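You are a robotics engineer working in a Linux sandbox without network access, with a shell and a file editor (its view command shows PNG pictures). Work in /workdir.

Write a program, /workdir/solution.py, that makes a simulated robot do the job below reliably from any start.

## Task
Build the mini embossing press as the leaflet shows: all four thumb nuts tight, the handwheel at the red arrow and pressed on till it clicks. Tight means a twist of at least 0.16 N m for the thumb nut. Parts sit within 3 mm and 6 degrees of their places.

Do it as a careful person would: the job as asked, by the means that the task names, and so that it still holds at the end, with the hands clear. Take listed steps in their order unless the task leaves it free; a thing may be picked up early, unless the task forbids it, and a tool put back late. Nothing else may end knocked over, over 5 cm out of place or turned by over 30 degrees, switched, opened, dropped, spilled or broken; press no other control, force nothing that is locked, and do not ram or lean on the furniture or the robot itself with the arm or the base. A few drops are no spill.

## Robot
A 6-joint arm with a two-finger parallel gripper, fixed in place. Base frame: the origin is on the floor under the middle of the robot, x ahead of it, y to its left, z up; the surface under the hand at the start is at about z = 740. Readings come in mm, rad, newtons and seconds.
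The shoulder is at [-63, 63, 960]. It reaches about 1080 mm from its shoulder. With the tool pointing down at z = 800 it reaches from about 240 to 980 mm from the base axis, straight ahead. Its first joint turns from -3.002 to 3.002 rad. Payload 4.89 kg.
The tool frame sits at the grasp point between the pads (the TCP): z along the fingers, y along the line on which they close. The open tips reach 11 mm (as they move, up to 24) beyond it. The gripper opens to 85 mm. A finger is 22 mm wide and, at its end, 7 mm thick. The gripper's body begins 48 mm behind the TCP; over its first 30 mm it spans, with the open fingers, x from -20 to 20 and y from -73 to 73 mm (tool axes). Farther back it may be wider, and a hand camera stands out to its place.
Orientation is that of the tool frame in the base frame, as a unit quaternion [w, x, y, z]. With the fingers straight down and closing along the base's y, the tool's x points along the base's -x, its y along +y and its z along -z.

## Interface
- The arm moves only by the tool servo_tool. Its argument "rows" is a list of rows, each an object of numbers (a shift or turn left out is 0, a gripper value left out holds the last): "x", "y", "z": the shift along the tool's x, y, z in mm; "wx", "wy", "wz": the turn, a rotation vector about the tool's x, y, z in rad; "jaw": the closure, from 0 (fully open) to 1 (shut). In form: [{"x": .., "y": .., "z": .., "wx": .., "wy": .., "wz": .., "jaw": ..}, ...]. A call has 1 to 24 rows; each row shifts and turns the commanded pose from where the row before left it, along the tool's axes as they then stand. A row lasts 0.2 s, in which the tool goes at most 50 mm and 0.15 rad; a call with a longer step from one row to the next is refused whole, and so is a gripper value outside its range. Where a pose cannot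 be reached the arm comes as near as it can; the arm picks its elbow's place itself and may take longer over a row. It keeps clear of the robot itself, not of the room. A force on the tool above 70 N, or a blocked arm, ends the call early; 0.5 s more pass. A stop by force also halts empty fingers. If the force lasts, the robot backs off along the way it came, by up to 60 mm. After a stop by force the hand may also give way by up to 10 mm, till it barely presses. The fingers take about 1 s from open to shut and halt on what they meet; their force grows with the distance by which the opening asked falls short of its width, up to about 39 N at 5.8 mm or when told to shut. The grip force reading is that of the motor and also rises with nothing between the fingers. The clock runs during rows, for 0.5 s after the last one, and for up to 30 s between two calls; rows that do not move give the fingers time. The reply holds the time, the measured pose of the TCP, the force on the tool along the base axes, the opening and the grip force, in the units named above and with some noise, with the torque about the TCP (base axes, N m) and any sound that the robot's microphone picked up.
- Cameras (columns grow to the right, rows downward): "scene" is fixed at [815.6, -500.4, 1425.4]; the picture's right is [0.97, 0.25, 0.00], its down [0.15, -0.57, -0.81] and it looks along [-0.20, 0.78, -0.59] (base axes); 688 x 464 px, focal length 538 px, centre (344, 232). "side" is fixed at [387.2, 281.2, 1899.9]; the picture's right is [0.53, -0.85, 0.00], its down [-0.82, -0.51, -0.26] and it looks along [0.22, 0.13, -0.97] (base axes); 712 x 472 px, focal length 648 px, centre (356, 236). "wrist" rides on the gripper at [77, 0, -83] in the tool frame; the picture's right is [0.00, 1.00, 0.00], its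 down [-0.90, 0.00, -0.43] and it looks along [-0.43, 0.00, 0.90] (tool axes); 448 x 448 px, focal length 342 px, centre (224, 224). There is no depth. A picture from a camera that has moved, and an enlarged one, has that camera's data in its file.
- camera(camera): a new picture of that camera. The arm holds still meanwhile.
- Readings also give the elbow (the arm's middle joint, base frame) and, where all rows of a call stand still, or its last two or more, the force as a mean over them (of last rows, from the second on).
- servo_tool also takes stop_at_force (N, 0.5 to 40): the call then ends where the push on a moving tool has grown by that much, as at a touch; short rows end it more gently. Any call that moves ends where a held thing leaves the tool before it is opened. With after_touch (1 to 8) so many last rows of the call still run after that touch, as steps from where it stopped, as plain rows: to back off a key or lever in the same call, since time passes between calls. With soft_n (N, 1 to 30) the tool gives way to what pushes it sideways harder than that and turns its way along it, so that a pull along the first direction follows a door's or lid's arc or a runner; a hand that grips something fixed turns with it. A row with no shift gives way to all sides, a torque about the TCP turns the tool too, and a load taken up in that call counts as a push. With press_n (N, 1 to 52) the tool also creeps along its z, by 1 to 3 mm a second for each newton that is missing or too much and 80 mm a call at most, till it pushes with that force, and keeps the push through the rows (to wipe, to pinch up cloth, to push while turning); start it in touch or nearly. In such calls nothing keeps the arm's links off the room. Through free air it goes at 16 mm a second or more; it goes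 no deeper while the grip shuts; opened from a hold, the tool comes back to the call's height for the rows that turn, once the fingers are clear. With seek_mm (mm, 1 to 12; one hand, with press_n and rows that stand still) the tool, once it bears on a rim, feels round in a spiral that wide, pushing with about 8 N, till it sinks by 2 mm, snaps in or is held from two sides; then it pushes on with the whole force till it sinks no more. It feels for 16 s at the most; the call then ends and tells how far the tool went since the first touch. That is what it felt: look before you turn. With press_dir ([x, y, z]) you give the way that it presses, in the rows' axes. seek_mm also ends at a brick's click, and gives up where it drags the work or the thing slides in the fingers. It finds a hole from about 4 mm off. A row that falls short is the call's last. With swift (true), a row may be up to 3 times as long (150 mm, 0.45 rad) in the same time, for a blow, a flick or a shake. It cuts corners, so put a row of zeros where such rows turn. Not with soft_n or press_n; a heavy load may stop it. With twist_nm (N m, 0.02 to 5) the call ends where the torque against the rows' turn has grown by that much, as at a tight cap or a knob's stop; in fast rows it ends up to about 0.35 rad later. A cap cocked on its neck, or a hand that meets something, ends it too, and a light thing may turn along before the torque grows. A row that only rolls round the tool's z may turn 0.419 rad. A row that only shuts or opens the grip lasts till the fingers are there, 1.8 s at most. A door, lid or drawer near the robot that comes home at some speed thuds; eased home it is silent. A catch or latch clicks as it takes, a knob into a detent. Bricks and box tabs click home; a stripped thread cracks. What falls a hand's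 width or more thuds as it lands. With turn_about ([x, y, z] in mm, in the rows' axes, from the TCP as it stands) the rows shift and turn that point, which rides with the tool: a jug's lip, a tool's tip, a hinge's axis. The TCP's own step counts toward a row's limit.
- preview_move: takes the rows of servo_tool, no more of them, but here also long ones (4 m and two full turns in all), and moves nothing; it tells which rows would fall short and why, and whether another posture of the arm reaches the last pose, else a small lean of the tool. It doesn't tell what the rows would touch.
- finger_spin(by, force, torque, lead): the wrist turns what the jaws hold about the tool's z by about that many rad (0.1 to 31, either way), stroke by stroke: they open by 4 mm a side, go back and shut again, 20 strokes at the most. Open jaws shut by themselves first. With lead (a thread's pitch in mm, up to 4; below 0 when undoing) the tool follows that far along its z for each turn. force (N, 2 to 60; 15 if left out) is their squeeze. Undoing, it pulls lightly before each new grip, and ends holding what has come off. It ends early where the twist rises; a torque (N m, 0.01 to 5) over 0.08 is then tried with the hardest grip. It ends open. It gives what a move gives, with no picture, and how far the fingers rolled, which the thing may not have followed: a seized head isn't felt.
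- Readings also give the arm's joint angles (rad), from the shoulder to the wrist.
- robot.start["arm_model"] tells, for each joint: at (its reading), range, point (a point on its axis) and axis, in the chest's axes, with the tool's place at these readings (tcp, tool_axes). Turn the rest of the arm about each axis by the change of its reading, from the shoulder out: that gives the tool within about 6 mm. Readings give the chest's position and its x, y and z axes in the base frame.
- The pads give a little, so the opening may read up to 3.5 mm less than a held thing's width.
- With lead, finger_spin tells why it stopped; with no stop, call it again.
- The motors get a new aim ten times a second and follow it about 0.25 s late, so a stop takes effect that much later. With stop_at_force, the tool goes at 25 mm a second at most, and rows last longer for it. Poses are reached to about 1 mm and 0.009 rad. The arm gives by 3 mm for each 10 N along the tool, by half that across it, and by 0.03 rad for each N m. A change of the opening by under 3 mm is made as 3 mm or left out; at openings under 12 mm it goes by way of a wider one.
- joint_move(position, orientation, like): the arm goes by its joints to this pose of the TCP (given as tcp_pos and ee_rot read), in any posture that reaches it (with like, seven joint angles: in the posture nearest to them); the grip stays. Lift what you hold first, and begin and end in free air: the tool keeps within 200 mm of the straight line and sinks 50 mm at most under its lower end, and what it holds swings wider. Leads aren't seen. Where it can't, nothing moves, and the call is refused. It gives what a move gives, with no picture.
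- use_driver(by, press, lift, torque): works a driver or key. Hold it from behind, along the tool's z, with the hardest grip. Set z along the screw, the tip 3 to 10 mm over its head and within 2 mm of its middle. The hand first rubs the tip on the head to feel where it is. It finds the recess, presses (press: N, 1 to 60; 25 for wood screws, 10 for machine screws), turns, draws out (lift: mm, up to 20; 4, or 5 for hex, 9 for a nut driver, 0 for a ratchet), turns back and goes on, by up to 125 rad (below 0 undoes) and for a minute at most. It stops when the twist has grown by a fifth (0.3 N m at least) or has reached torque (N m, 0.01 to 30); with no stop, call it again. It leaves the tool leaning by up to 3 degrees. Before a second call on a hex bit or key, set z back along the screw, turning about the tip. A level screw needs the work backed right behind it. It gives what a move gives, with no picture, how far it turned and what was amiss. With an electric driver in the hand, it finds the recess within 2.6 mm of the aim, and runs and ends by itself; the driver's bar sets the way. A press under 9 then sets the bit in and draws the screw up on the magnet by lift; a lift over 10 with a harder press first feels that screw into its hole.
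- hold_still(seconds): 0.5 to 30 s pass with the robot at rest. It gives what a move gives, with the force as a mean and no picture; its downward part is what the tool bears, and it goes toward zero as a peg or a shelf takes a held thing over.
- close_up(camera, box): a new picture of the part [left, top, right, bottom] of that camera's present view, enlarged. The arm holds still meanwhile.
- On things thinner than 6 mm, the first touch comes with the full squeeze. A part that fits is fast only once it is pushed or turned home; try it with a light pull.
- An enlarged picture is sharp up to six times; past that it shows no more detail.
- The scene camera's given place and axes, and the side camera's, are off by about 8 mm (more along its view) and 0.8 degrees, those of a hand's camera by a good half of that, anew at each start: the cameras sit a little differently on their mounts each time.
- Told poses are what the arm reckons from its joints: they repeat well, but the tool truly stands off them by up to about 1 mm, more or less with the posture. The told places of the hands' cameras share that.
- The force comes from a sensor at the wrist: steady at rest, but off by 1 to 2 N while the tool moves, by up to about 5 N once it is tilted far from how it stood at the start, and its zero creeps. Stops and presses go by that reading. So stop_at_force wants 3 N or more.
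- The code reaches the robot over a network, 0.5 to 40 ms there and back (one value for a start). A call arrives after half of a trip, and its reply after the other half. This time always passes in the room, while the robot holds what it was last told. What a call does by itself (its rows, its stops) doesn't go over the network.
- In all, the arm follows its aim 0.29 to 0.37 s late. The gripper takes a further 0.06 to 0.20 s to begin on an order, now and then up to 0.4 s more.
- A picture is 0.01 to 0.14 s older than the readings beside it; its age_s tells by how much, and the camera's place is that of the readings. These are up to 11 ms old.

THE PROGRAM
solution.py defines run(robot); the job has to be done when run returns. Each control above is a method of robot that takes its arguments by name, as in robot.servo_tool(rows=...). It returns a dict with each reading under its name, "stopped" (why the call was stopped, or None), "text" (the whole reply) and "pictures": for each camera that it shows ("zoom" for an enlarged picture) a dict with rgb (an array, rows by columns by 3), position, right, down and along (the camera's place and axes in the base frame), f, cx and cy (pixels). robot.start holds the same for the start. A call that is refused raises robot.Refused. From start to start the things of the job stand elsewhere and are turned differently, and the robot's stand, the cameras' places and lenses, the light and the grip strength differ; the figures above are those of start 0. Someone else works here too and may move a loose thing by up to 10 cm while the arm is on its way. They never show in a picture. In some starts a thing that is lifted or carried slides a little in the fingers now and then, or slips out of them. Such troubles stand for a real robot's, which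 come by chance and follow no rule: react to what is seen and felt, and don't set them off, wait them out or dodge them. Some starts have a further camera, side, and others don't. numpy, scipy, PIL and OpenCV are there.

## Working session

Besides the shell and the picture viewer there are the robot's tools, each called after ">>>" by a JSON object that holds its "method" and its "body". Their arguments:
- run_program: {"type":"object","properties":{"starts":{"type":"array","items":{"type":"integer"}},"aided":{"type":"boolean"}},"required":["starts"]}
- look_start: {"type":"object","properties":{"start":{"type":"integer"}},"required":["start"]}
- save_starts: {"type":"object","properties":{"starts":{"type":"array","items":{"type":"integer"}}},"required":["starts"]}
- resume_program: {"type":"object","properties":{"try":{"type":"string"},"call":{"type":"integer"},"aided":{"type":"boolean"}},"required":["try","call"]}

Start 0 reads:
clock: 0.0
tcp_pos: [174.3, 517.0, 1074.6]
ee_rot: [0.0, 0.0, 1.0, 0.0]
wrist_force: [0.0, 0.0, 0.0]
wrist_torque: [0.0, 0.0, 0.0]
width: 85.2
gripper_force: 0.0
joint angles: [1.098, 0.061, 0.0, 1.682, 1.744, 1.571, 1.098]
elbow: [66.1, 26.1, 1384.0]
chest position: [0.1, -0.1, 959.9]
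chest axes: [[1.0, 0.0, 0.0], [0.0, 1.0, 0.0], [0.0, 0.0, 1.0]]
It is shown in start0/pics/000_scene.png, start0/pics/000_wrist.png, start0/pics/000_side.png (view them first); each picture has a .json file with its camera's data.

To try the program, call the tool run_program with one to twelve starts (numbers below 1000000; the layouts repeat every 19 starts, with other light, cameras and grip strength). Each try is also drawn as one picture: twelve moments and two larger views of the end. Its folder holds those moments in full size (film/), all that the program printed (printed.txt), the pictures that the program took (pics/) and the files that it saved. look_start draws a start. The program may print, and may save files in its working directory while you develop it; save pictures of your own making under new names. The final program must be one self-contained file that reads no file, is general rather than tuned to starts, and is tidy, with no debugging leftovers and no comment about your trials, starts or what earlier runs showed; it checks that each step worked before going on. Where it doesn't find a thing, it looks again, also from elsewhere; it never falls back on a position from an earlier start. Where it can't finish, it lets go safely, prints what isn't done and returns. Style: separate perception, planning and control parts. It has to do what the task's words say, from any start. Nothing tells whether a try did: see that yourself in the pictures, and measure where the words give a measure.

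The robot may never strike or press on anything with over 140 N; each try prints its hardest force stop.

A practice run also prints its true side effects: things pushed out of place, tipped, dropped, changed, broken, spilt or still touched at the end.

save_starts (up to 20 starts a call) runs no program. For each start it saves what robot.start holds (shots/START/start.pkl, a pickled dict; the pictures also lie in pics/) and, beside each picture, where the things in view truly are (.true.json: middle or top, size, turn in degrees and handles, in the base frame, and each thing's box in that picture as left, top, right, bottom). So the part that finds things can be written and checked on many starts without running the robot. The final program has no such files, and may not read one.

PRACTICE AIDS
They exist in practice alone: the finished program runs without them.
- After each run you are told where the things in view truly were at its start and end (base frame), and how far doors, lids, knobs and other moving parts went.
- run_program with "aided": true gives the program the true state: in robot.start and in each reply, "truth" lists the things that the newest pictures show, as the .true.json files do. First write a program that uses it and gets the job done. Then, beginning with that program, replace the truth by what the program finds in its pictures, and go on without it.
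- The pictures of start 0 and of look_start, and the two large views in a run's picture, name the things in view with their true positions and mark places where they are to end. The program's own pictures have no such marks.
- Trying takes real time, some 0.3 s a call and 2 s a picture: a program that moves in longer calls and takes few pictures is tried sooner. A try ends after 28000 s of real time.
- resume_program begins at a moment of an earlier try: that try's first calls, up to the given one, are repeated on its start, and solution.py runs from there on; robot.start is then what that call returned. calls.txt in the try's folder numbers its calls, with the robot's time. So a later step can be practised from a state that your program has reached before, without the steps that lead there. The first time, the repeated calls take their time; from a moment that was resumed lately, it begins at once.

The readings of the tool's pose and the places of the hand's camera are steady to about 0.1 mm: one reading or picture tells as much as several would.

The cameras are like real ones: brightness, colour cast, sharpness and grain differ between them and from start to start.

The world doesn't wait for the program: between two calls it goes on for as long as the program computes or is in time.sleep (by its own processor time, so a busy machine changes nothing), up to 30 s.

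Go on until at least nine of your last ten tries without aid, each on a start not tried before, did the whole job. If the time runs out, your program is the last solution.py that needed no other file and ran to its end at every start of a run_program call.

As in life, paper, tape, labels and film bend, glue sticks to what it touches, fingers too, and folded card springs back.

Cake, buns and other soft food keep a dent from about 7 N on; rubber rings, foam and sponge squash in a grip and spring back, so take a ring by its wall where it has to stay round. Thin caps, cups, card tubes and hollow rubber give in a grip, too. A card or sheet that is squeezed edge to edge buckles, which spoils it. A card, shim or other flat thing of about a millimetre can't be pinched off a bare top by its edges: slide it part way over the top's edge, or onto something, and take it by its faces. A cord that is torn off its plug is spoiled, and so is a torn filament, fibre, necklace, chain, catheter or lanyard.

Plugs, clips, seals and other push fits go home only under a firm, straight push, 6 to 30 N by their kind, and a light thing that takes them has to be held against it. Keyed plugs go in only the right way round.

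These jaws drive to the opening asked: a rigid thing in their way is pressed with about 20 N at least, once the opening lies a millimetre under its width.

```bash
cd /workdir; ls -laR . | head -100; cat start0/pics/*.json; nproc; free -g; python3 -V
```

```text
.:
total 16
drwxr-xr-x  4 agent agent 4096 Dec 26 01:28 .
drwxr-xr-x 22 root  root  4096 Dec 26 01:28 ..
drwxr-xr-x  2 agent agent 4096 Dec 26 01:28 pics
drwxr-xr-x  3 agent agent 4096 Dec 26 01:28 start0

./pics:
total 8
drwxr-xr-x 2 agent agent 4096 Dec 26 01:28 .
drwxr-xr-x 4 agent agent 4096 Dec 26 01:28 ..

./start0:
total 12
drwxr-xr-x 3 agent agent 4096 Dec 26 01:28 .
drwxr-xr-x 4 agent agent 4096 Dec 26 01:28 ..
drwxr-xr-x 2 agent agent 4096 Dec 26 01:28 pics

./start0/pics:
total 1256
drwxr-xr-x 2 agent agent   4096 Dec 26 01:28 .
drwxr-xr-x 3 agent agent   4096 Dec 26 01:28 ..
-rw-r--r-- 1 agent agent    193 Jan  1  1970 000_scene.json
-rw-r--r-- 1 agent agent 522865 Jan  1  1970 000_scene.png
-rw-r--r-- 1 agent agent    196 Jan  1  1970 000_side.json
-rw-r--r-- 1 agent agent 460793 Jan  1  1970 000_side.png
-rw-r--r-- 1 agent agent    192 Jan  1  1970 000_wrist.json
-rw-r--r-- 1 agent agent 277830 Jan  1  1970 000_wrist.png
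{"position": [815.6, -500.4, 1425.4], "right": [0.969, 0.247, 0.0], "down": [0.146, -0.5725, -0.8068], "along": [-0.1993, 0.7818, -0.5908], "f": 538.4, "cx": 344.0, "cy": 232.0, "age_s": 0.111}{"position": [387.2, 281.2, 1899.9], "right": [0.5269, -0.8499, 0.0], "down": [-0.8218, -0.5095, -0.2552], "along": [0.2169, 0.1345, -0.9669], "f": 648.4, "cx": 356.0, "cy": 236.0, "age_s": 0.124}{"position": [97.1, 517.1, 1156.7], "right": [0.0014, 1.0, 0.0008], "down": [0.9019, -0.0016, 0.4319], "along": [0.4319, 0.0002, -0.9019], "f": 342.5, "cx": 224.0, "cy": 224.0, "age_s": 0.112}2
               total        used        free      shared  buff/cache   available
Mem:               3           0           3           0           0           3
Swap:              0           0           0
Python 3.13.15
```

View /workdir/start0/pics/000_scene.png

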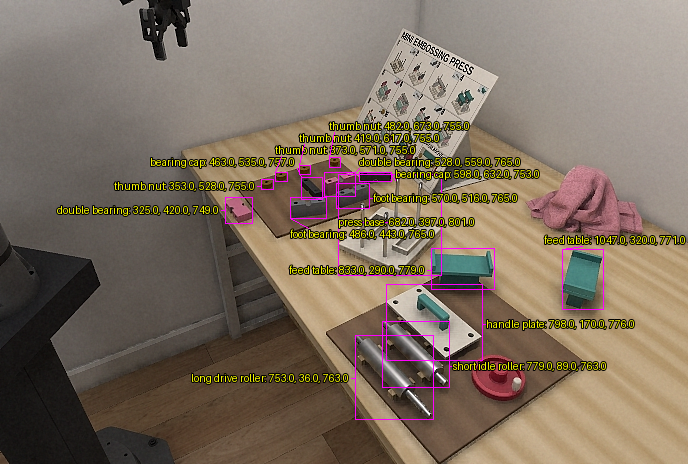

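View /workdir/start0/pics/000_wrist.png

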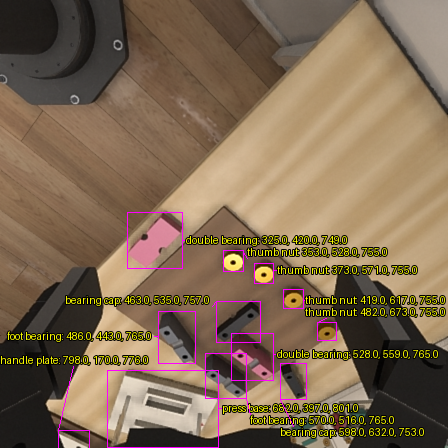

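View /workdir/start0/pics/000_side.png

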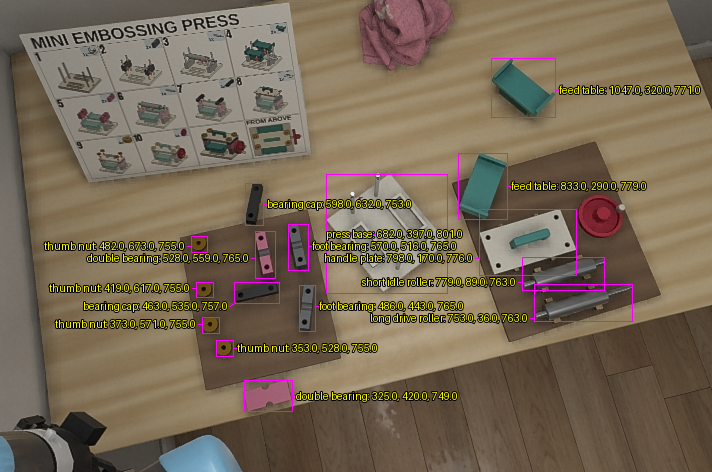

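>>> {"method": "save_starts", "body": {"starts": [0,1,2,3,4,5,6,7,8,9,10,11,12,13,14,15,16,17,18]}}

```text
shots/0: start.pkl, pics/000_scene.true.json, pics/000_wrist.true.json, pics/000_side.true.json
shots/1: start.pkl, pics/000_scene.true.json, pics/000_wrist.true.json, pics/000_side.true.json
shots/2: start.pkl, pics/000_scene.true.json, pics/000_wrist.true.json, pics/000_side.true.json
shots/3: start.pkl, pics/000_scene.true.json, pics/000_wrist.true.json, pics/000_side.true.json
shots/4: start.pkl, pics/000_scene.true.json, pics/000_wrist.true.json, pics/000_side.true.json
shots/5: start.pkl, pics/000_scene.true.json, pics/000_wrist.true.json, pics/000_side.true.json
shots/6: start.pkl, pics/000_scene.true.json, pics/000_wrist.true.json, pics/000_side.true.json
shots/7: start.pkl, pics/000_scene.true.json, pics/000_wrist.true.json, pics/000_side.true.json
shots/8: start.pkl, pics/000_scene.true.json, pics/000_wrist.true.json, pics/000_side.true.json
shots/9: start.pkl, pics/000_scene.true.json, pics/000_wrist.true.json, pics/000_side.true.json
shots/10: start.pkl, pics/000_scene.true.json, pics/000_wrist.true.json, pics/000_side.true.json
shots/11: start.pkl, pics/000_scene.true.json, pics/000_wrist.true.json, pics/000_side.true.json
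shots/12: start.pkl, pics/000_scene.true.json, pics/000_wrist.true.json, pics/000_side.true.json
shots/13: start.pkl, pics/000_scene.true.json, pics/000_wrist.true.json, pics/000_side.true.json
shots/14: start.pkl, pics/000_scene.true.json, pics/000_wrist.true.json, pics/000_side.true.json
shots/15: start.pkl, pics/000_scene.true.json, pics/000_wrist.true.json, pics/000_side.true.json
shots/16: start.pkl, pics/000_scene.true.json, pics/000_wrist.true.json, pics/000_side.true.json
shots/17: start.pkl, pics/000_scene.true.json, pics/000_wrist.true.json, pics/000_side.true.json
shots/18: start.pkl, pics/000_scene.true.json, pics/000_wrist.true.json, pics/000_side.true.json
```

```bash
cd /workdir; ls -R shots | head -40; cat shots/0/pics/*scene.true.json; pip list 2>/dev/null
```

```text
shots:
0
1
10
11
12
13
14
15
16
17
18
2
3
4
5
6
7
8
9

shots/0:
pics
start.pkl

shots/0/pics:
000_scene.json
000_scene.png
000_scene.true.json
000_side.json
000_side.png
000_side.true.json
000_wrist.json
000_wrist.png
000_wrist.true.json

shots/1:
pics
start.pkl

{"time_s": 0.0, "things": [{"name": "press base", "centre": [682.0, 397.0, 801.0], "size": [170.0, 150.0, 121.0], "yaw": 69.0, "tilt": 0, "foot_top_z": [740.0, 861.0], "box": [338, 174, 441, 275]}, {"name": "foot bearing", "centre": [486.0, 443.0, 765.0], "size": [18.0, 76.0, 34.0], "yaw": -64.0, "tilt": 0, "foot_top_z": [748.0, 782.0], "box": [290, 197, 326, 218]}, {"name": "foot bearing", "centre": [570.0, 516.0, 765.0], "size": [18.0, 76.0, 34.0], "yaw": -45.0, "tilt": 0, "foot_top_z": [748.0, 782.0], "box": [336, 183, 369, 208]}, {"name": "double bearing", "centre": [325.0, 420.0, 749.0], "size": [18.0, 76.0, 34.0], "yaw": -135.0, "tilt": 90, "foot_top_z": [740.0, 758.0], "box": [225, 197, 252, 223]}, {"name": "double bearing",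 "centre": [528.0, 559.0, 765.0], "size": [18.0, 76.0, 34.0], "yaw": -45.0, "tilt": 0, "foot_top_z": [748.0, 782.0], "box": [324, 172, 355, 196]}, {"name": "bearing cap", "centre": [463.0, 535.0, 757.0], "size": [18.0, 76.0, 18.0], "yaw": -135.0, "tilt": 0, "foot_top_z": [748.0, 766.0], "box": [301, 177, 322, 199]}, {"name": "bearing cap", "centre": [598.0, 632.0, 753.0], "size": [18.0, 76.0, 18.0], "yaw": -65.0, "tilt": 7, "foot_top_z": [740.0, 767.0], "box": [359, 172, 391, 181]}, {"name": "long drive roller", "centre": [753.0, 36.0, 763.0], "size": [30.0, 30.0, 182.0], "yaw": 49.0, "tilt": 90, "foot_top_z": [747.0, 779.0], "box": [355, 335, 433, 419]}, {"name": "short idle roller", "centre": [779.0, 89.0, 763.0], "size": [30.0, 30.0, 152.0], "yaw": 49.0, "tilt": 90, "foot_top_z": [747.0, 779.0], "box": [382, 321, 449, 387]}, {"name": "feed table", "centre": [833.0, 290.0, 779.0], "size": [108.0, 52.0, 61.0], "yaw": -170.0, "tilt": 0, "foot_top_z": [748.0, 809.0], "box": [431, 248, 494, 289]}, {"name": "feed table", "centre": [1047.0, 320.0, 771.0], "size": [108.0, 52.0, 61.0], "yaw": -102.0, "tilt": 0, "foot_top_z": [740.0, 801.0], "box": [562, 249, 603, 309]}, {"name": "handle plate", "centre": [798.0, 170.0, 776.0], "size": [156.0, 80.0, 37.0], "yaw": -41.0, "tilt": 0, "foot_top_z": [758.0, 795.0], "box": [386, 284, 482, 360]}, {"name": "thumb nut", "centre": [353.0, 528.0, 755.0], "size": [27.0, 27.0, 15.0], "yaw": -153.0, "tilt": 0, "foot_top_z": [748.0, 763.0], "box": [261, 179, 273, 189]}, {"name": "thumb nut", "centre": [373.0, 571.0, 755.0], "size": [27.0, 27.0, 15.0], "yaw": -135.0, "tilt": 0, "foot_top_z": [748.0, 763.0], "box": [275, 172, 287, 181]}, {"name": "thumb nut", "centre": [419.0, 617.0, 755.0], "size": [27.0, 27.0, 15.0], "yaw": -135.0, "tilt": 0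, "foot_top_z": [748.0, 763.0], "box": [299, 165, 310, 174]}, {"name": "thumb nut", "centre": [482.0, 673.0, 755.0], "size": [27.0, 27.0, 15.0], "yaw": 48.0, "tilt": 0, "foot_top_z": [748.0, 763.0], "box": [329, 157, 340, 167]}]}
```

```bash
cd /workdir; mkdir -p v; python3 -c "
import cv2, numpy as np
for cam in ['scene','side']:
  for g in range(4):
    ims=[]
    for i in range(g*6,min(19,g*6+6)):
        im=cv2.imread(f'shots/{i}/pics/000_{cam}.png')
        if im is None: im=np.zeros((464,688,3),np.uint8)
        print(i,cam,im.shape)
        im=cv2.resize(im,(688,464)); cv2.putText(im,str(i),(10,30),0,1,(0,255,255),2); ims.append(im)
    while len(ims)<6: ims.append(np.zeros((464,688,3),np.uint8))
    cv2.imwrite(f'v/{cam}{g}.png',np.vstack([np.hstack(ims[0:2]),np.hstack(ims[2:4]),np.hstack(ims[4:6])]))
"
```

```text
0 scene (464, 688, 3)
1 scene (464, 688, 3)
2 scene (464, 688, 3)
3 scene (464, 688, 3)
4 scene (464, 688, 3)
5 scene (464, 688, 3)
6 scene (464, 688, 3)
7 scene (464, 688, 3)
8 scene (464, 688, 3)
9 scene (464, 688, 3)
10 scene (464, 688, 3)
11 scene (464, 688, 3)
12 scene (464, 688, 3)
13 scene (464, 688, 3)
14 scene (464, 688, 3)
15 scene (464, 688, 3)
16 scene (464, 688, 3)
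17 scene (464, 688, 3)
18 scene (464, 688, 3)
0 side (472, 712, 3)
1 side (472, 712, 3)
2 side (472, 712, 3)
3 side (472, 712, 3)
4 side (472, 712, 3)
5 side (472, 712, 3)
6 side (472, 712, 3)
7 side (472, 712, 3)
8 side (472, 712, 3)
9 side (472, 712, 3)
10 side (472, 712, 3)
11 side (472, 712, 3)
12 side (472, 712, 3)
13 side (472, 712, 3)
14 side (472, 712, 3)
15 side (472, 712, 3)
16 side (472, 712, 3)
17 side (472, 712, 3)
18 side (472, 712, 3)
```

View /workdir/v/scene0.png

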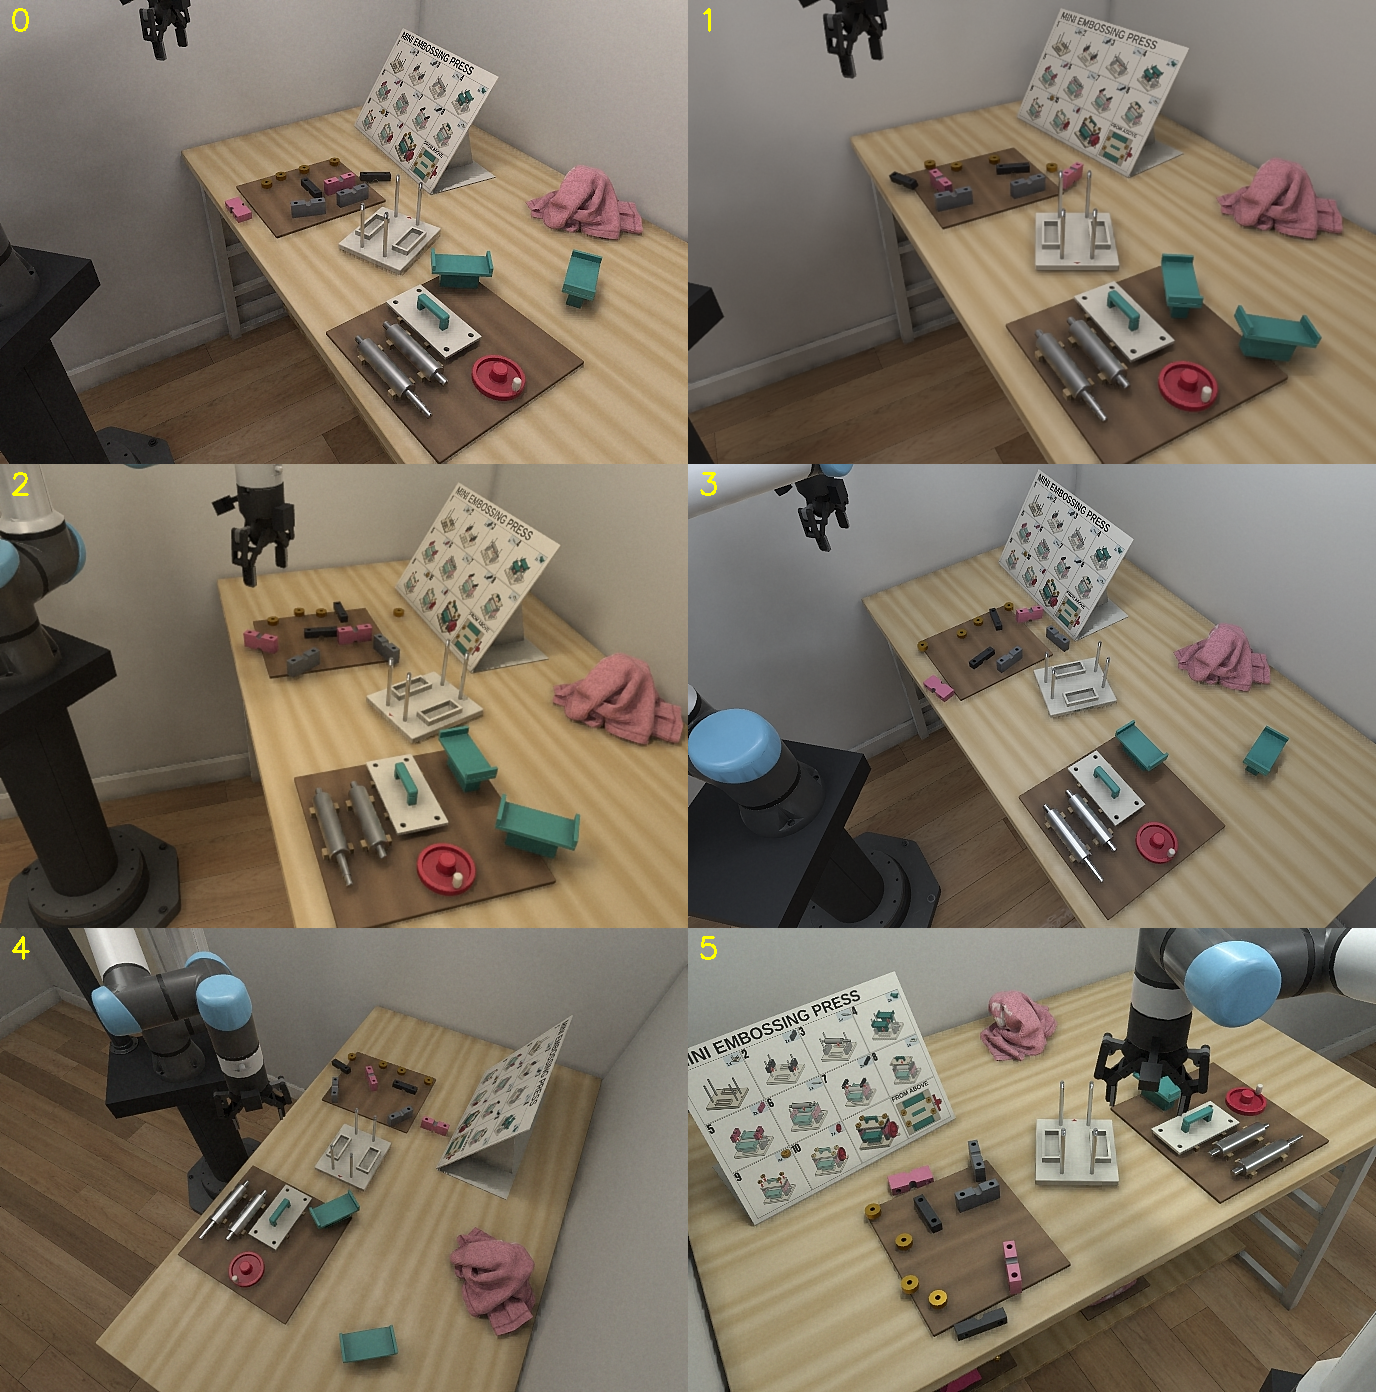

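View /workdir/v/side0.png

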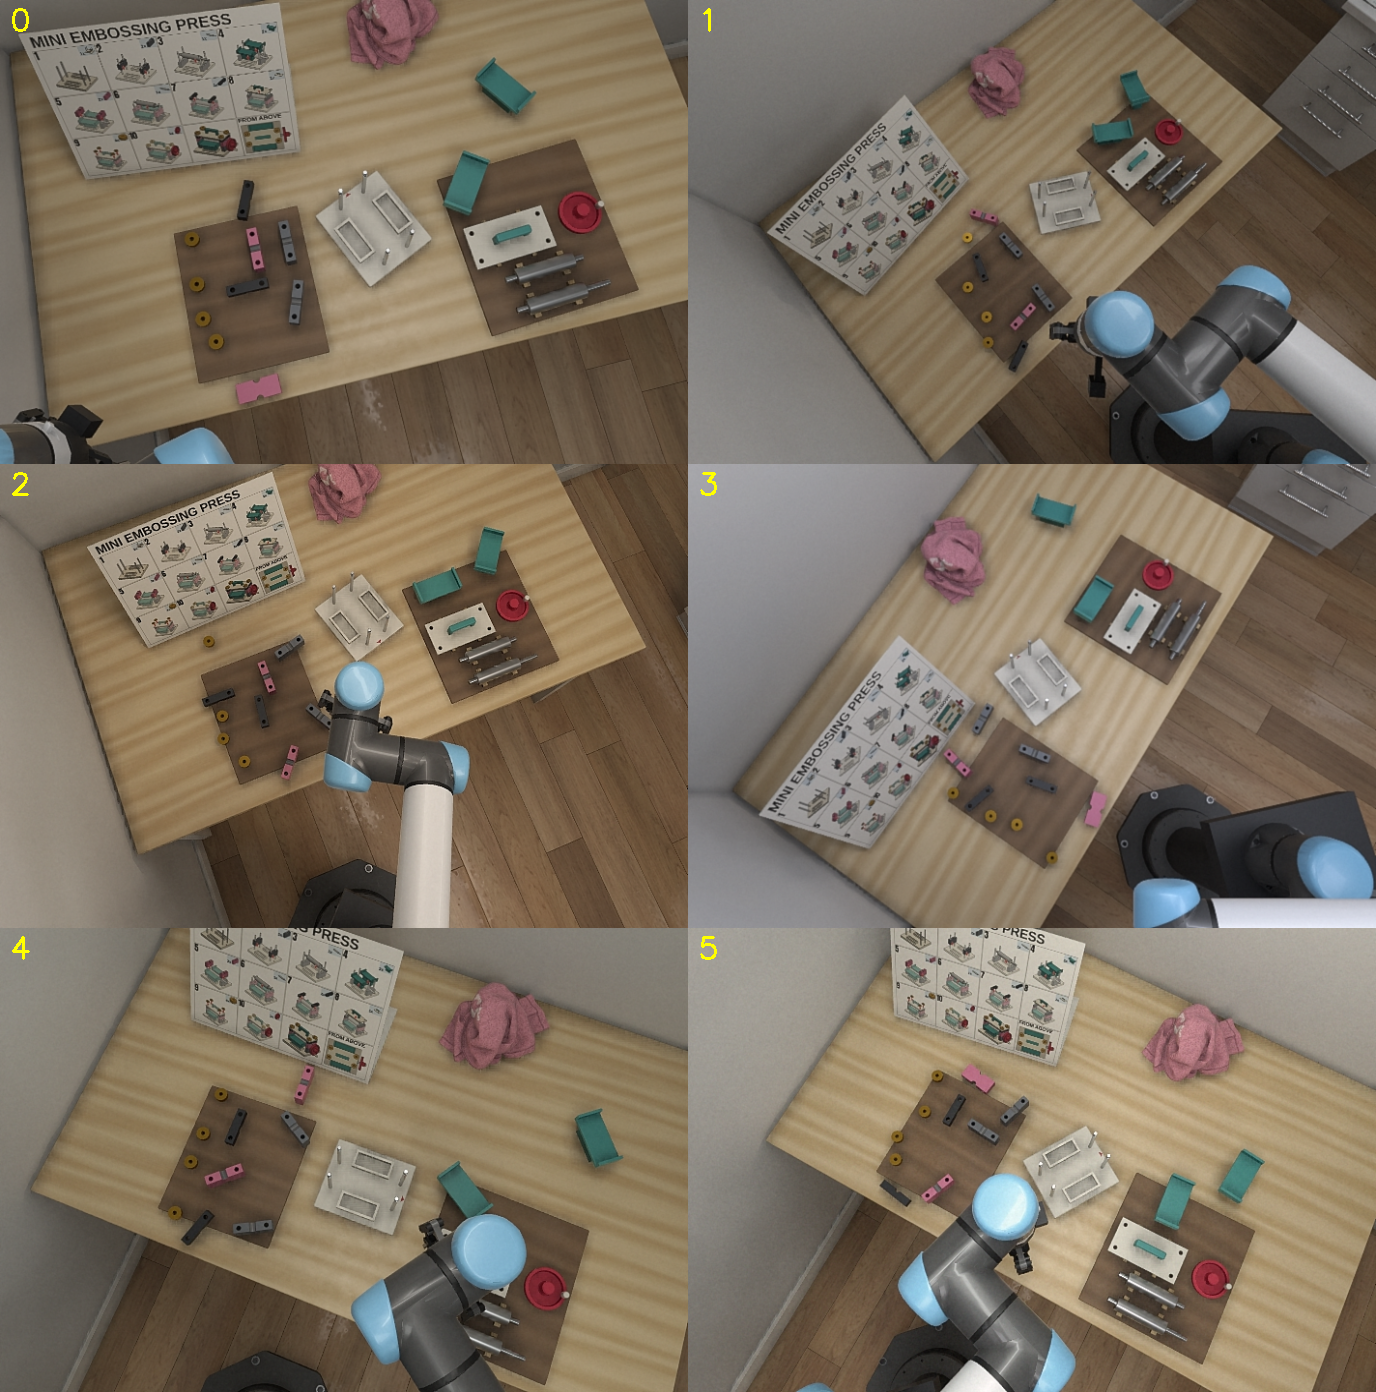

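View /workdir/v/side1.png

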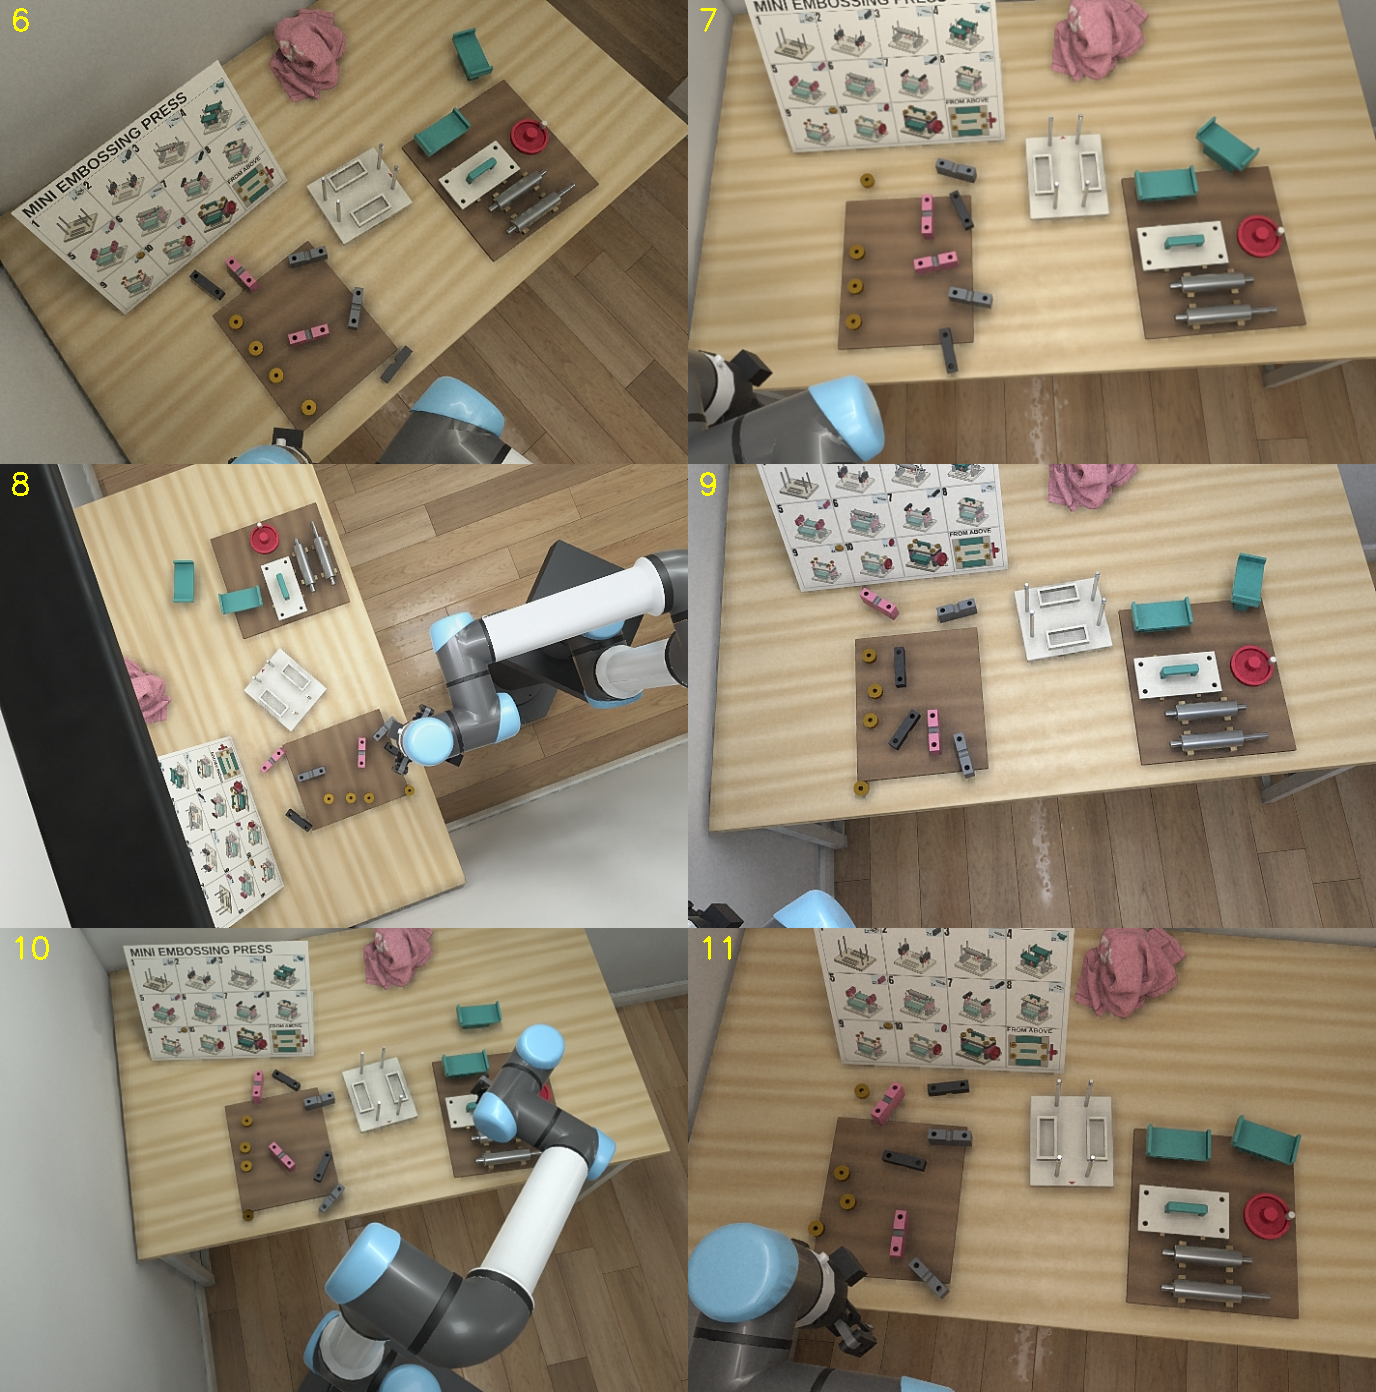

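View /workdir/v/side2.png

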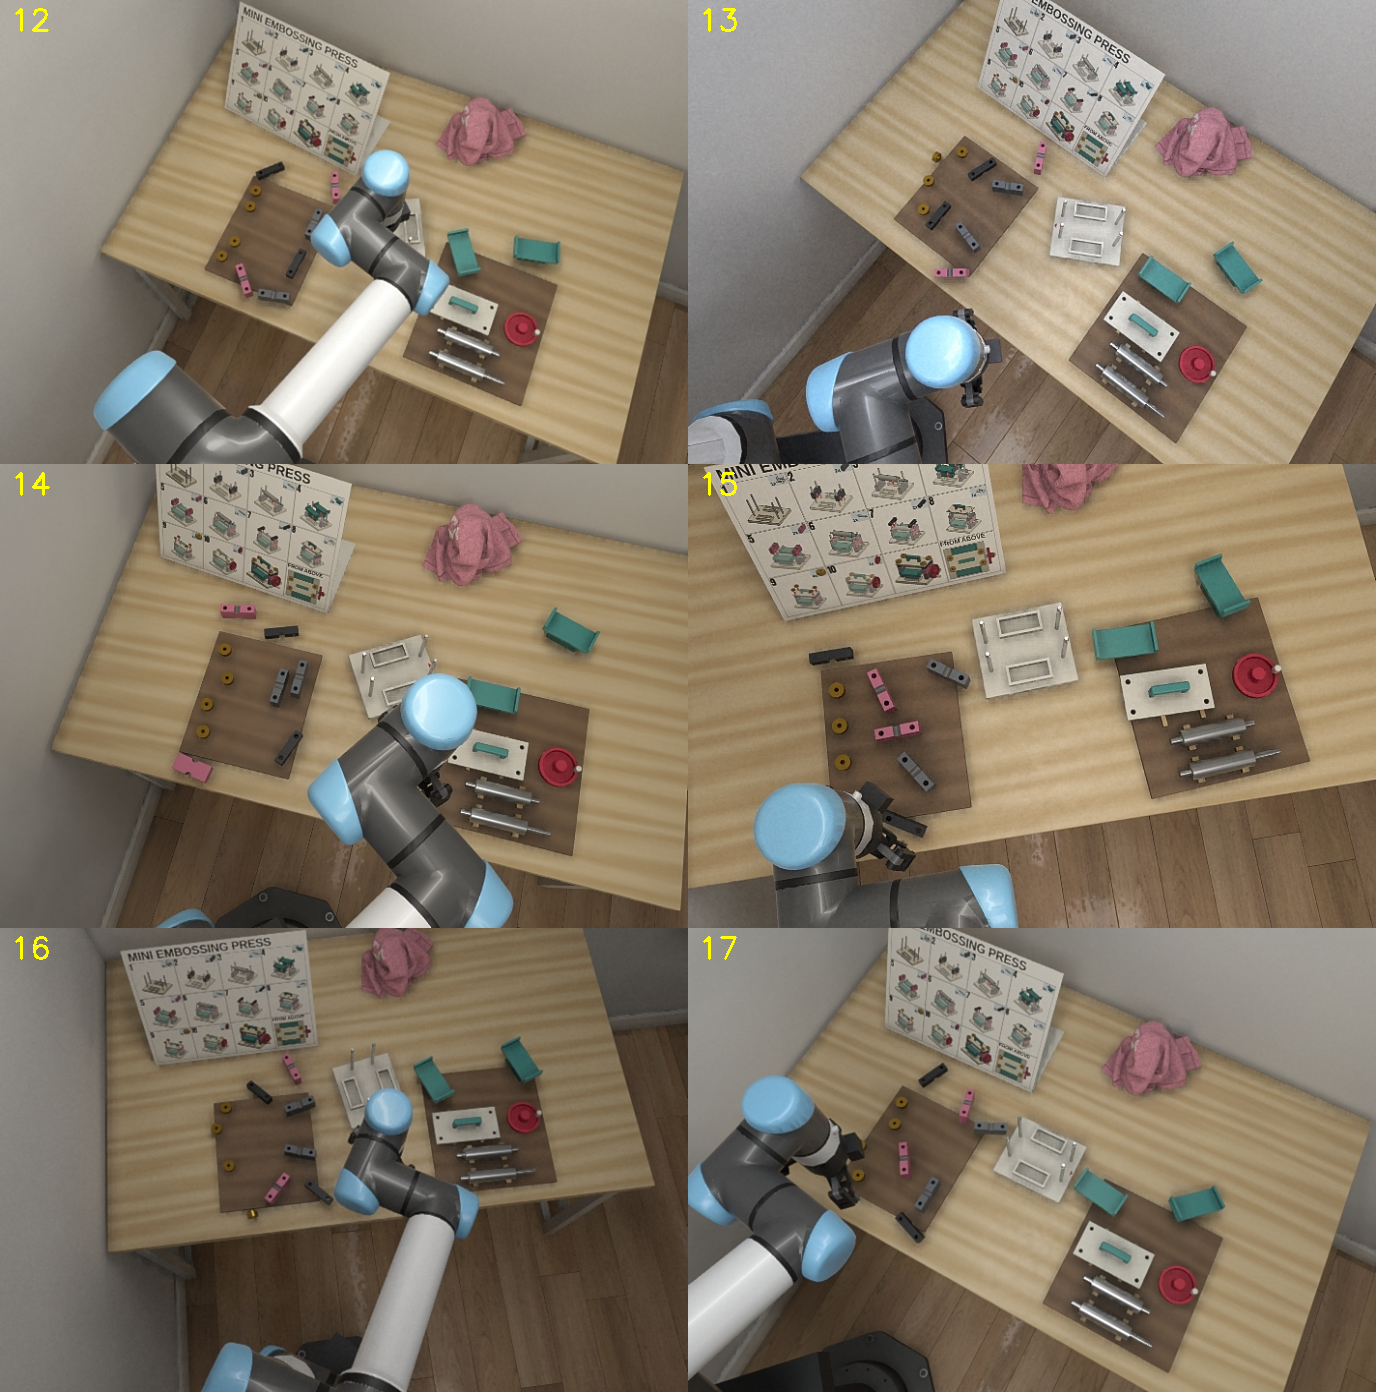

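```bash
cd /workdir; python3 -c "
import json,glob,pickle
for i in range(19):
    s=pickle.load(open(f'shots/{i}/start.pkl','rb'))
    T={}
    for f in glob.glob(f'shots/{i}/pics/*.true.json'):
        for t in json.load(open(f))['things']:
            T[(t['name'],tuple(t['centre']))]=t
    print('==',i,s['tcp_pos'],s['ee_rot'],s['joint angles'],s['chest position'],list(s['pictures']), [round(p['f']) for p in s['pictures'].values()], len(T))
    for k in sorted(T):
        t=T[k]
        print('   ',t['name'][:14].ljust(14),[int(x) for x in t['centre']],int(t['yaw']),t['tilt'],[int(x) for x in t['foot_top_z']],{a:b for a,b in t.items() if a not in ('name','centre','yaw','tilt','foot_top_z','size','box')} or '')
" > v/truth.txt; grep == v/truth.txt; grep -E "==|base|wheel" v/truth.txt | cut -c1-70; awk '/==/{s=$2} !/==/{print s, $0}' v/truth.txt | grep -vE "\] -?[0-9]+ 0 \[" | grep -v roller | grep -v "long\|short"
```

```text
== 0 [174.3, 517.0, 1074.6] [0.0, 0.0, 1.0, 0.0] [1.098, 0.061, 0.0, 1.682, 1.744, 1.571, 1.098] [0.1, -0.1, 959.9] ['scene', 'wrist', 'side'] [538, 342, 648] 16
== 1 [298.8, 450.1, 1067.1] [0.0, 0.001, 1.0, -0.002] [0.819, 0.017, 0.0, 1.747, 1.763, 1.574, 0.82] [-0.1, -0.0, 959.8] ['scene', 'wrist', 'side'] [573, 342, 438] 16
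== 2 [477.0, 249.1, 997.5] [0.0, -0.002, 1.0, 0.0] [0.258, 0.007, 0.0, 1.944, 1.951, 1.571, 0.257] [-0.0, -0.0, 960.2] ['scene', 'wrist', 'side'] [580, 342, 648] 16
== 3 [8.2, 505.3, 1063.6] [0.0, 0.0, 1.0, 0.0] [1.407, 0.014, 0.0, 1.761, 1.775, 1.571, 1.405] [0.1, -0.1, 960.0] ['scene', 'wrist', 'side'] [461, 342, 486] 16
== 4 [520.0, 208.4, 1004.6] [0.0, 0.001, 1.0, 0.0] [0.157, 0.047, 0.0, 1.883, 1.93, 1.571, 0.159] [-0.0, 0.1, 960.0] ['scene', 'wrist', 'side'] [397, 342, 586] 16
== 5 [398.1, 341.0, 1015.1] [0.0, -0.001, 1.0, 0.001] [0.506, -0.023, 0.0, 1.925, 1.902, 1.569, 0.504] [0.1, -0.1, 959.8] ['scene', 'wrist', 'side'] [615, 342, 526] 16
== 6 [197.8, 462.9, 1053.1] [0.0, 0.0, 1.0, 0.0] [1.0, -0.042, 0.0, 1.843, 1.801, 1.571, 1.0] [-0.0, 0.0, 960.0] ['scene', 'wrist', 'side'] [496, 342, 591] 16
== 7 [147.4, 476.0, 1024.3] [0.0, -0.001, 1.0, 0.001] [1.108, -0.021, 0.0, 1.899, 1.88, 1.571, 1.107] [-0.1, 0.0, 959.9] ['scene', 'wrist', 'side'] [509, 342, 648] 16
== 8 [335.6, 431.5, 1072.4] [0.0, 0.0, 1.0, 0.001] [0.737, 0.019, 0.0, 1.733, 1.754, 1.571, 0.737] [0.0, 0.0, 959.8] ['scene', 'wrist', 'side'] [579, 342, 578] 16
== 9 [30.3, 546.5, 1006.3] [0.0, 0.0, 1.0, 0.0] [1.377, 0.145, 0.0, 1.77, 1.915, 1.571, 1.377] [0.0, 0.0, 960.0] ['scene', 'wrist', 'side'] [607, 342, 648] 16
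== 10 [627.5, 128.7, 1004.9] [0.0, 0.0, 1.0, 0.0] [-0.009, 0.227, 0.0, 1.674, 1.901, 1.571, -0.009] [-0.3, 0.1, 959.9] ['scene', 'wrist', 'side'] [474, 342, 648] 16
== 11 [333.5, 431.3, 1048.7] [0.0, -0.001, 1.0, 0.0] [0.74, 0.028, 0.0, 1.785, 1.815, 1.571, 0.738] [-0.1, 0.0, 959.8] ['scene', 'wrist', 'side'] [637, 342, 648] 16
== 12 [500.8, 390.5, 1047.7] [-0.001, 0.0, 1.0, 0.0] [0.494, 0.216, 0.0, 1.574, 1.789, 1.571, 0.496] [0.0, 0.1, 960.0] ['scene', 'wrist', 'side'] [581, 342, 648] 16
== 13 [471.1, 220.7, 1056.0] [0.0, 0.0, 1.0, 0.0] [0.202, -0.084, 0.0, 1.874, 1.791, 1.571, 0.201] [0.0, 0.1, 959.8] ['scene', 'wrist', 'side'] [466, 342, 496] 16
== 14 [467.2, 208.5, 1079.0] [-0.001, 0.0, 1.0, -0.002] [0.176, -0.115, 0.0, 1.841, 1.724, 1.573, 0.178] [0.0, 0.0, 960.0] ['scene', 'wrist', 'side'] [393, 342, 580] 16
== 15 [314.0, 447.7, 984.4] [0.0, 0.0, 1.0, 0.0] [0.791, 0.089, 0.0, 1.894, 1.983, 1.571, 0.791] [0.0, 0.0, 959.9] ['scene', 'wrist', 'side'] [460, 342, 648] 16
== 16 [461.2, 249.8, 996.4] [0.0, 0.0, 1.0, 0.0] [0.269, -0.024, 0.0, 1.977, 1.953, 1.571, 0.269] [0.1, 0.1, 960.0] ['scene', 'wrist', 'side'] [583, 342, 648] 16
== 17 [336.4, 382.2, 1001.7] [0.0, 0.0, 1.0, 0.0] [0.656, -0.031, 0.0, 1.969, 1.937, 1.571, 0.658] [-0.0, -0.1, 960.3] ['scene', 'wrist', 'side'] [536, 342, 538] 16
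== 18 [525.4, 195.1, 1005.5] [0.0, 0.0, 1.0, 0.0] [0.129, 0.045, 0.0, 1.883, 1.929, 1.571, 0.129] [0.1, -0.3, 960.0] ['scene', 'wrist', 'side'] [460, 342, 559] 16
== 0 [174.3, 517.0, 1074.6] [0.0, 0.0, 1.0, 0.0] [1.098, 0.061, 0.0, 1
    press base     [682, 397, 801] 69 0 [740, 861] 
== 1 [298.8, 450.1, 1067.1] [0.0, 0.001, 1.0, -0.002] [0.819, 0.017, 0
    press base     [670, 483, 801] -74 0 [740, 861] 
== 2 [477.0, 249.1, 997.5] [0.0, -0.002, 1.0, 0.0] [0.258, 0.007, 0.0,
    press base     [758, 346, 801] -119 0 [740, 861] 
== 3 [8.2, 505.3, 1063.6] [0.0, 0.0, 1.0, 0.0] [1.407, 0.014, 0.0, 1.7
    press base     [571, 442, 801] 27 0 [740, 861] 
== 4 [520.0, 208.4, 1004.6] [0.0, 0.001, 1.0, 0.0] [0.157, 0.047, 0.0,
    press base     [499, 425, 801] -44 0 [740, 861] 
== 5 [398.1, 341.0, 1015.1] [0.0, -0.001, 1.0, 0.001] [0.506, -0.023, 
    press base     [561, 458, 801] 12 0 [740, 861] 
== 6 [197.8, 462.9, 1053.1] [0.0, 0.0, 1.0, 0.0] [1.0, -0.042, 0.0, 1.
    press base     [714, 414, 801] -52 0 [740, 861] 
== 7 [147.4, 476.0, 1024.3] [0.0, -0.001, 1.0, 0.001] [1.108, -0.021, 
    press base     [759, 468, 801] 46 0 [740, 861] 
== 8 [335.6, 431.5, 1072.4] [0.0, 0.0, 1.0, 0.001] [0.737, 0.019, 0.0,
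    press base     [661, 443, 801] -16 0 [740, 861] 
== 9 [30.3, 546.5, 1006.3] [0.0, 0.0, 1.0, 0.0] [1.377, 0.145, 0.0, 1.
    press base     [762, 565, 801] -40 0 [740, 861] 
== 10 [627.5, 128.7, 1004.9] [0.0, 0.0, 1.0, 0.0] [-0.009, 0.227, 0.0,
    press base     [631, 413, 801] -130 0 [740, 861] 
== 11 [333.5, 431.3, 1048.7] [0.0, -0.001, 1.0, 0.0] [0.74, 0.028, 0.0
    press base     [764, 472, 801] -130 0 [740, 861] 
== 12 [500.8, 390.5, 1047.7] [-0.001, 0.0, 1.0, 0.0] [0.494, 0.216, 0.
    press base     [607, 500, 801] 71 0 [740, 861] 
== 13 [471.1, 220.7, 1056.0] [0.0, 0.0, 1.0, 0.0] [0.202, -0.084, 0.0,
    press base     [746, 488, 801] 163 0 [740, 861] 
== 14 [467.2, 208.5, 1079.0] [-0.001, 0.0, 1.0, -0.002] [0.176, -0.115
    press base     [613, 419, 801] -14 0 [740, 861] 
== 15 [314.0, 447.7, 984.4] [0.0, 0.0, 1.0, 0.0] [0.791, 0.089, 0.0, 1
    press base     [688, 474, 801] -42 0 [740, 861] 
== 16 [461.2, 249.8, 996.4] [0.0, 0.0, 1.0, 0.0] [0.269, -0.024, 0.0, 
    press base     [671, 423, 801] -125 0 [740, 861] 
== 17 [336.4, 382.2, 1001.7] [0.0, 0.0, 1.0, 0.0] [0.656, -0.031, 0.0,
    press base     [706, 397, 801] -44 0 [740, 861] 
== 18 [525.4, 195.1, 1005.5] [0.0, 0.0, 1.0, 0.0] [0.129, 0.045, 0.0, 
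    press base     [711, 494, 801] -154 0 [740, 861] 
0     bearing cap    [598, 632, 753] -65 7 [740, 767] 
0     double bearing [325, 420, 749] -135 90 [740, 758] 
1     bearing cap    [259, 586, 754] -113 14 [740, 768] 
1     double bearing [611, 701, 761] 165 6 [740, 782] 
1     feed table     [1010, 289, 778] 16 13 [735, 821] 
3     double bearing [242, 370, 749] -118 90 [740, 758] 
3     double bearing [412, 670, 762] 125 7 [740, 784] 
4     bearing cap    [159, 483, 756] 115 10 [740, 771] 
5     bearing cap    [167, 525, 749] -144 90 [740, 758] 
5     double bearing [417, 732, 749] -123 90 [740, 758] 
6     bearing cap    [381, 313, 749] -63 90 [740, 758] 
6     double bearing [522, 629, 762] -40 8 [740, 784] 
7     bearing cap    [370, 403, 755] -36 9 [740, 770] 
7     feed table     [995, 271, 775] 87 8 [737, 814] 
8     bearing cap    [317, 469, 756] 81 15 [740, 772] 
8     bearing cap    [483, 739, 753] 80 9 [740, 767] 
8     double bearing [611, 625, 761] 160 7 [740, 782] 
9     feed table     [1033, 320, 777] -157 11 [735, 819] 
9     thumb nut      [273, 642, 749] -174 12 [738, 760] 
10     double bearing [476, 676, 762] -59 7 [740, 784] 
10     foot bearing   [339, 363, 763] 83 11 [740, 785] 
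10     thumb nut      [199, 508, 751] -44 39 [737, 766] 
11     double bearing [549, 736, 762] 111 7 [740, 783] 
12     bearing cap    [375, 776, 754] -84 8 [740, 767] 
13     double bearing [409, 430, 762] -98 10 [740, 784] 
13     thumb nut      [399, 730, 752] -127 90 [735, 770] 
14     bearing cap    [450, 638, 749] 65 90 [740, 758] 
14     double bearing [145, 469, 749] 36 90 [740, 758] 
15     bearing cap    [321, 457, 755] -167 13 [740, 770] 
15     bearing cap    [470, 750, 749] 45 90 [740, 758] 
15     feed table     [980, 249, 776] 58 10 [736, 816] 
16     bearing cap    [494, 638, 755] 175 11 [740, 770] 
16     thumb nut      [249, 451, 752] 144 90 [735, 770] 
17     bearing cap    [382, 328, 755] 25 18 [740, 770] 
17     double bearing [576, 570, 762] -28 8 [740, 785] 
17     feed table     [991, 185, 775] -1 10 [736, 815] 
17     foot bearing   [614, 499, 763] -107 10 [740, 786] 
18     bearing cap    [487, 737, 754] 155 7 [740, 768] 
18     double bearing [553, 659, 749] -135 90 [740, 758] 
18     thumb nut      [208, 567, 749] -34 12 [738, 760] 
```

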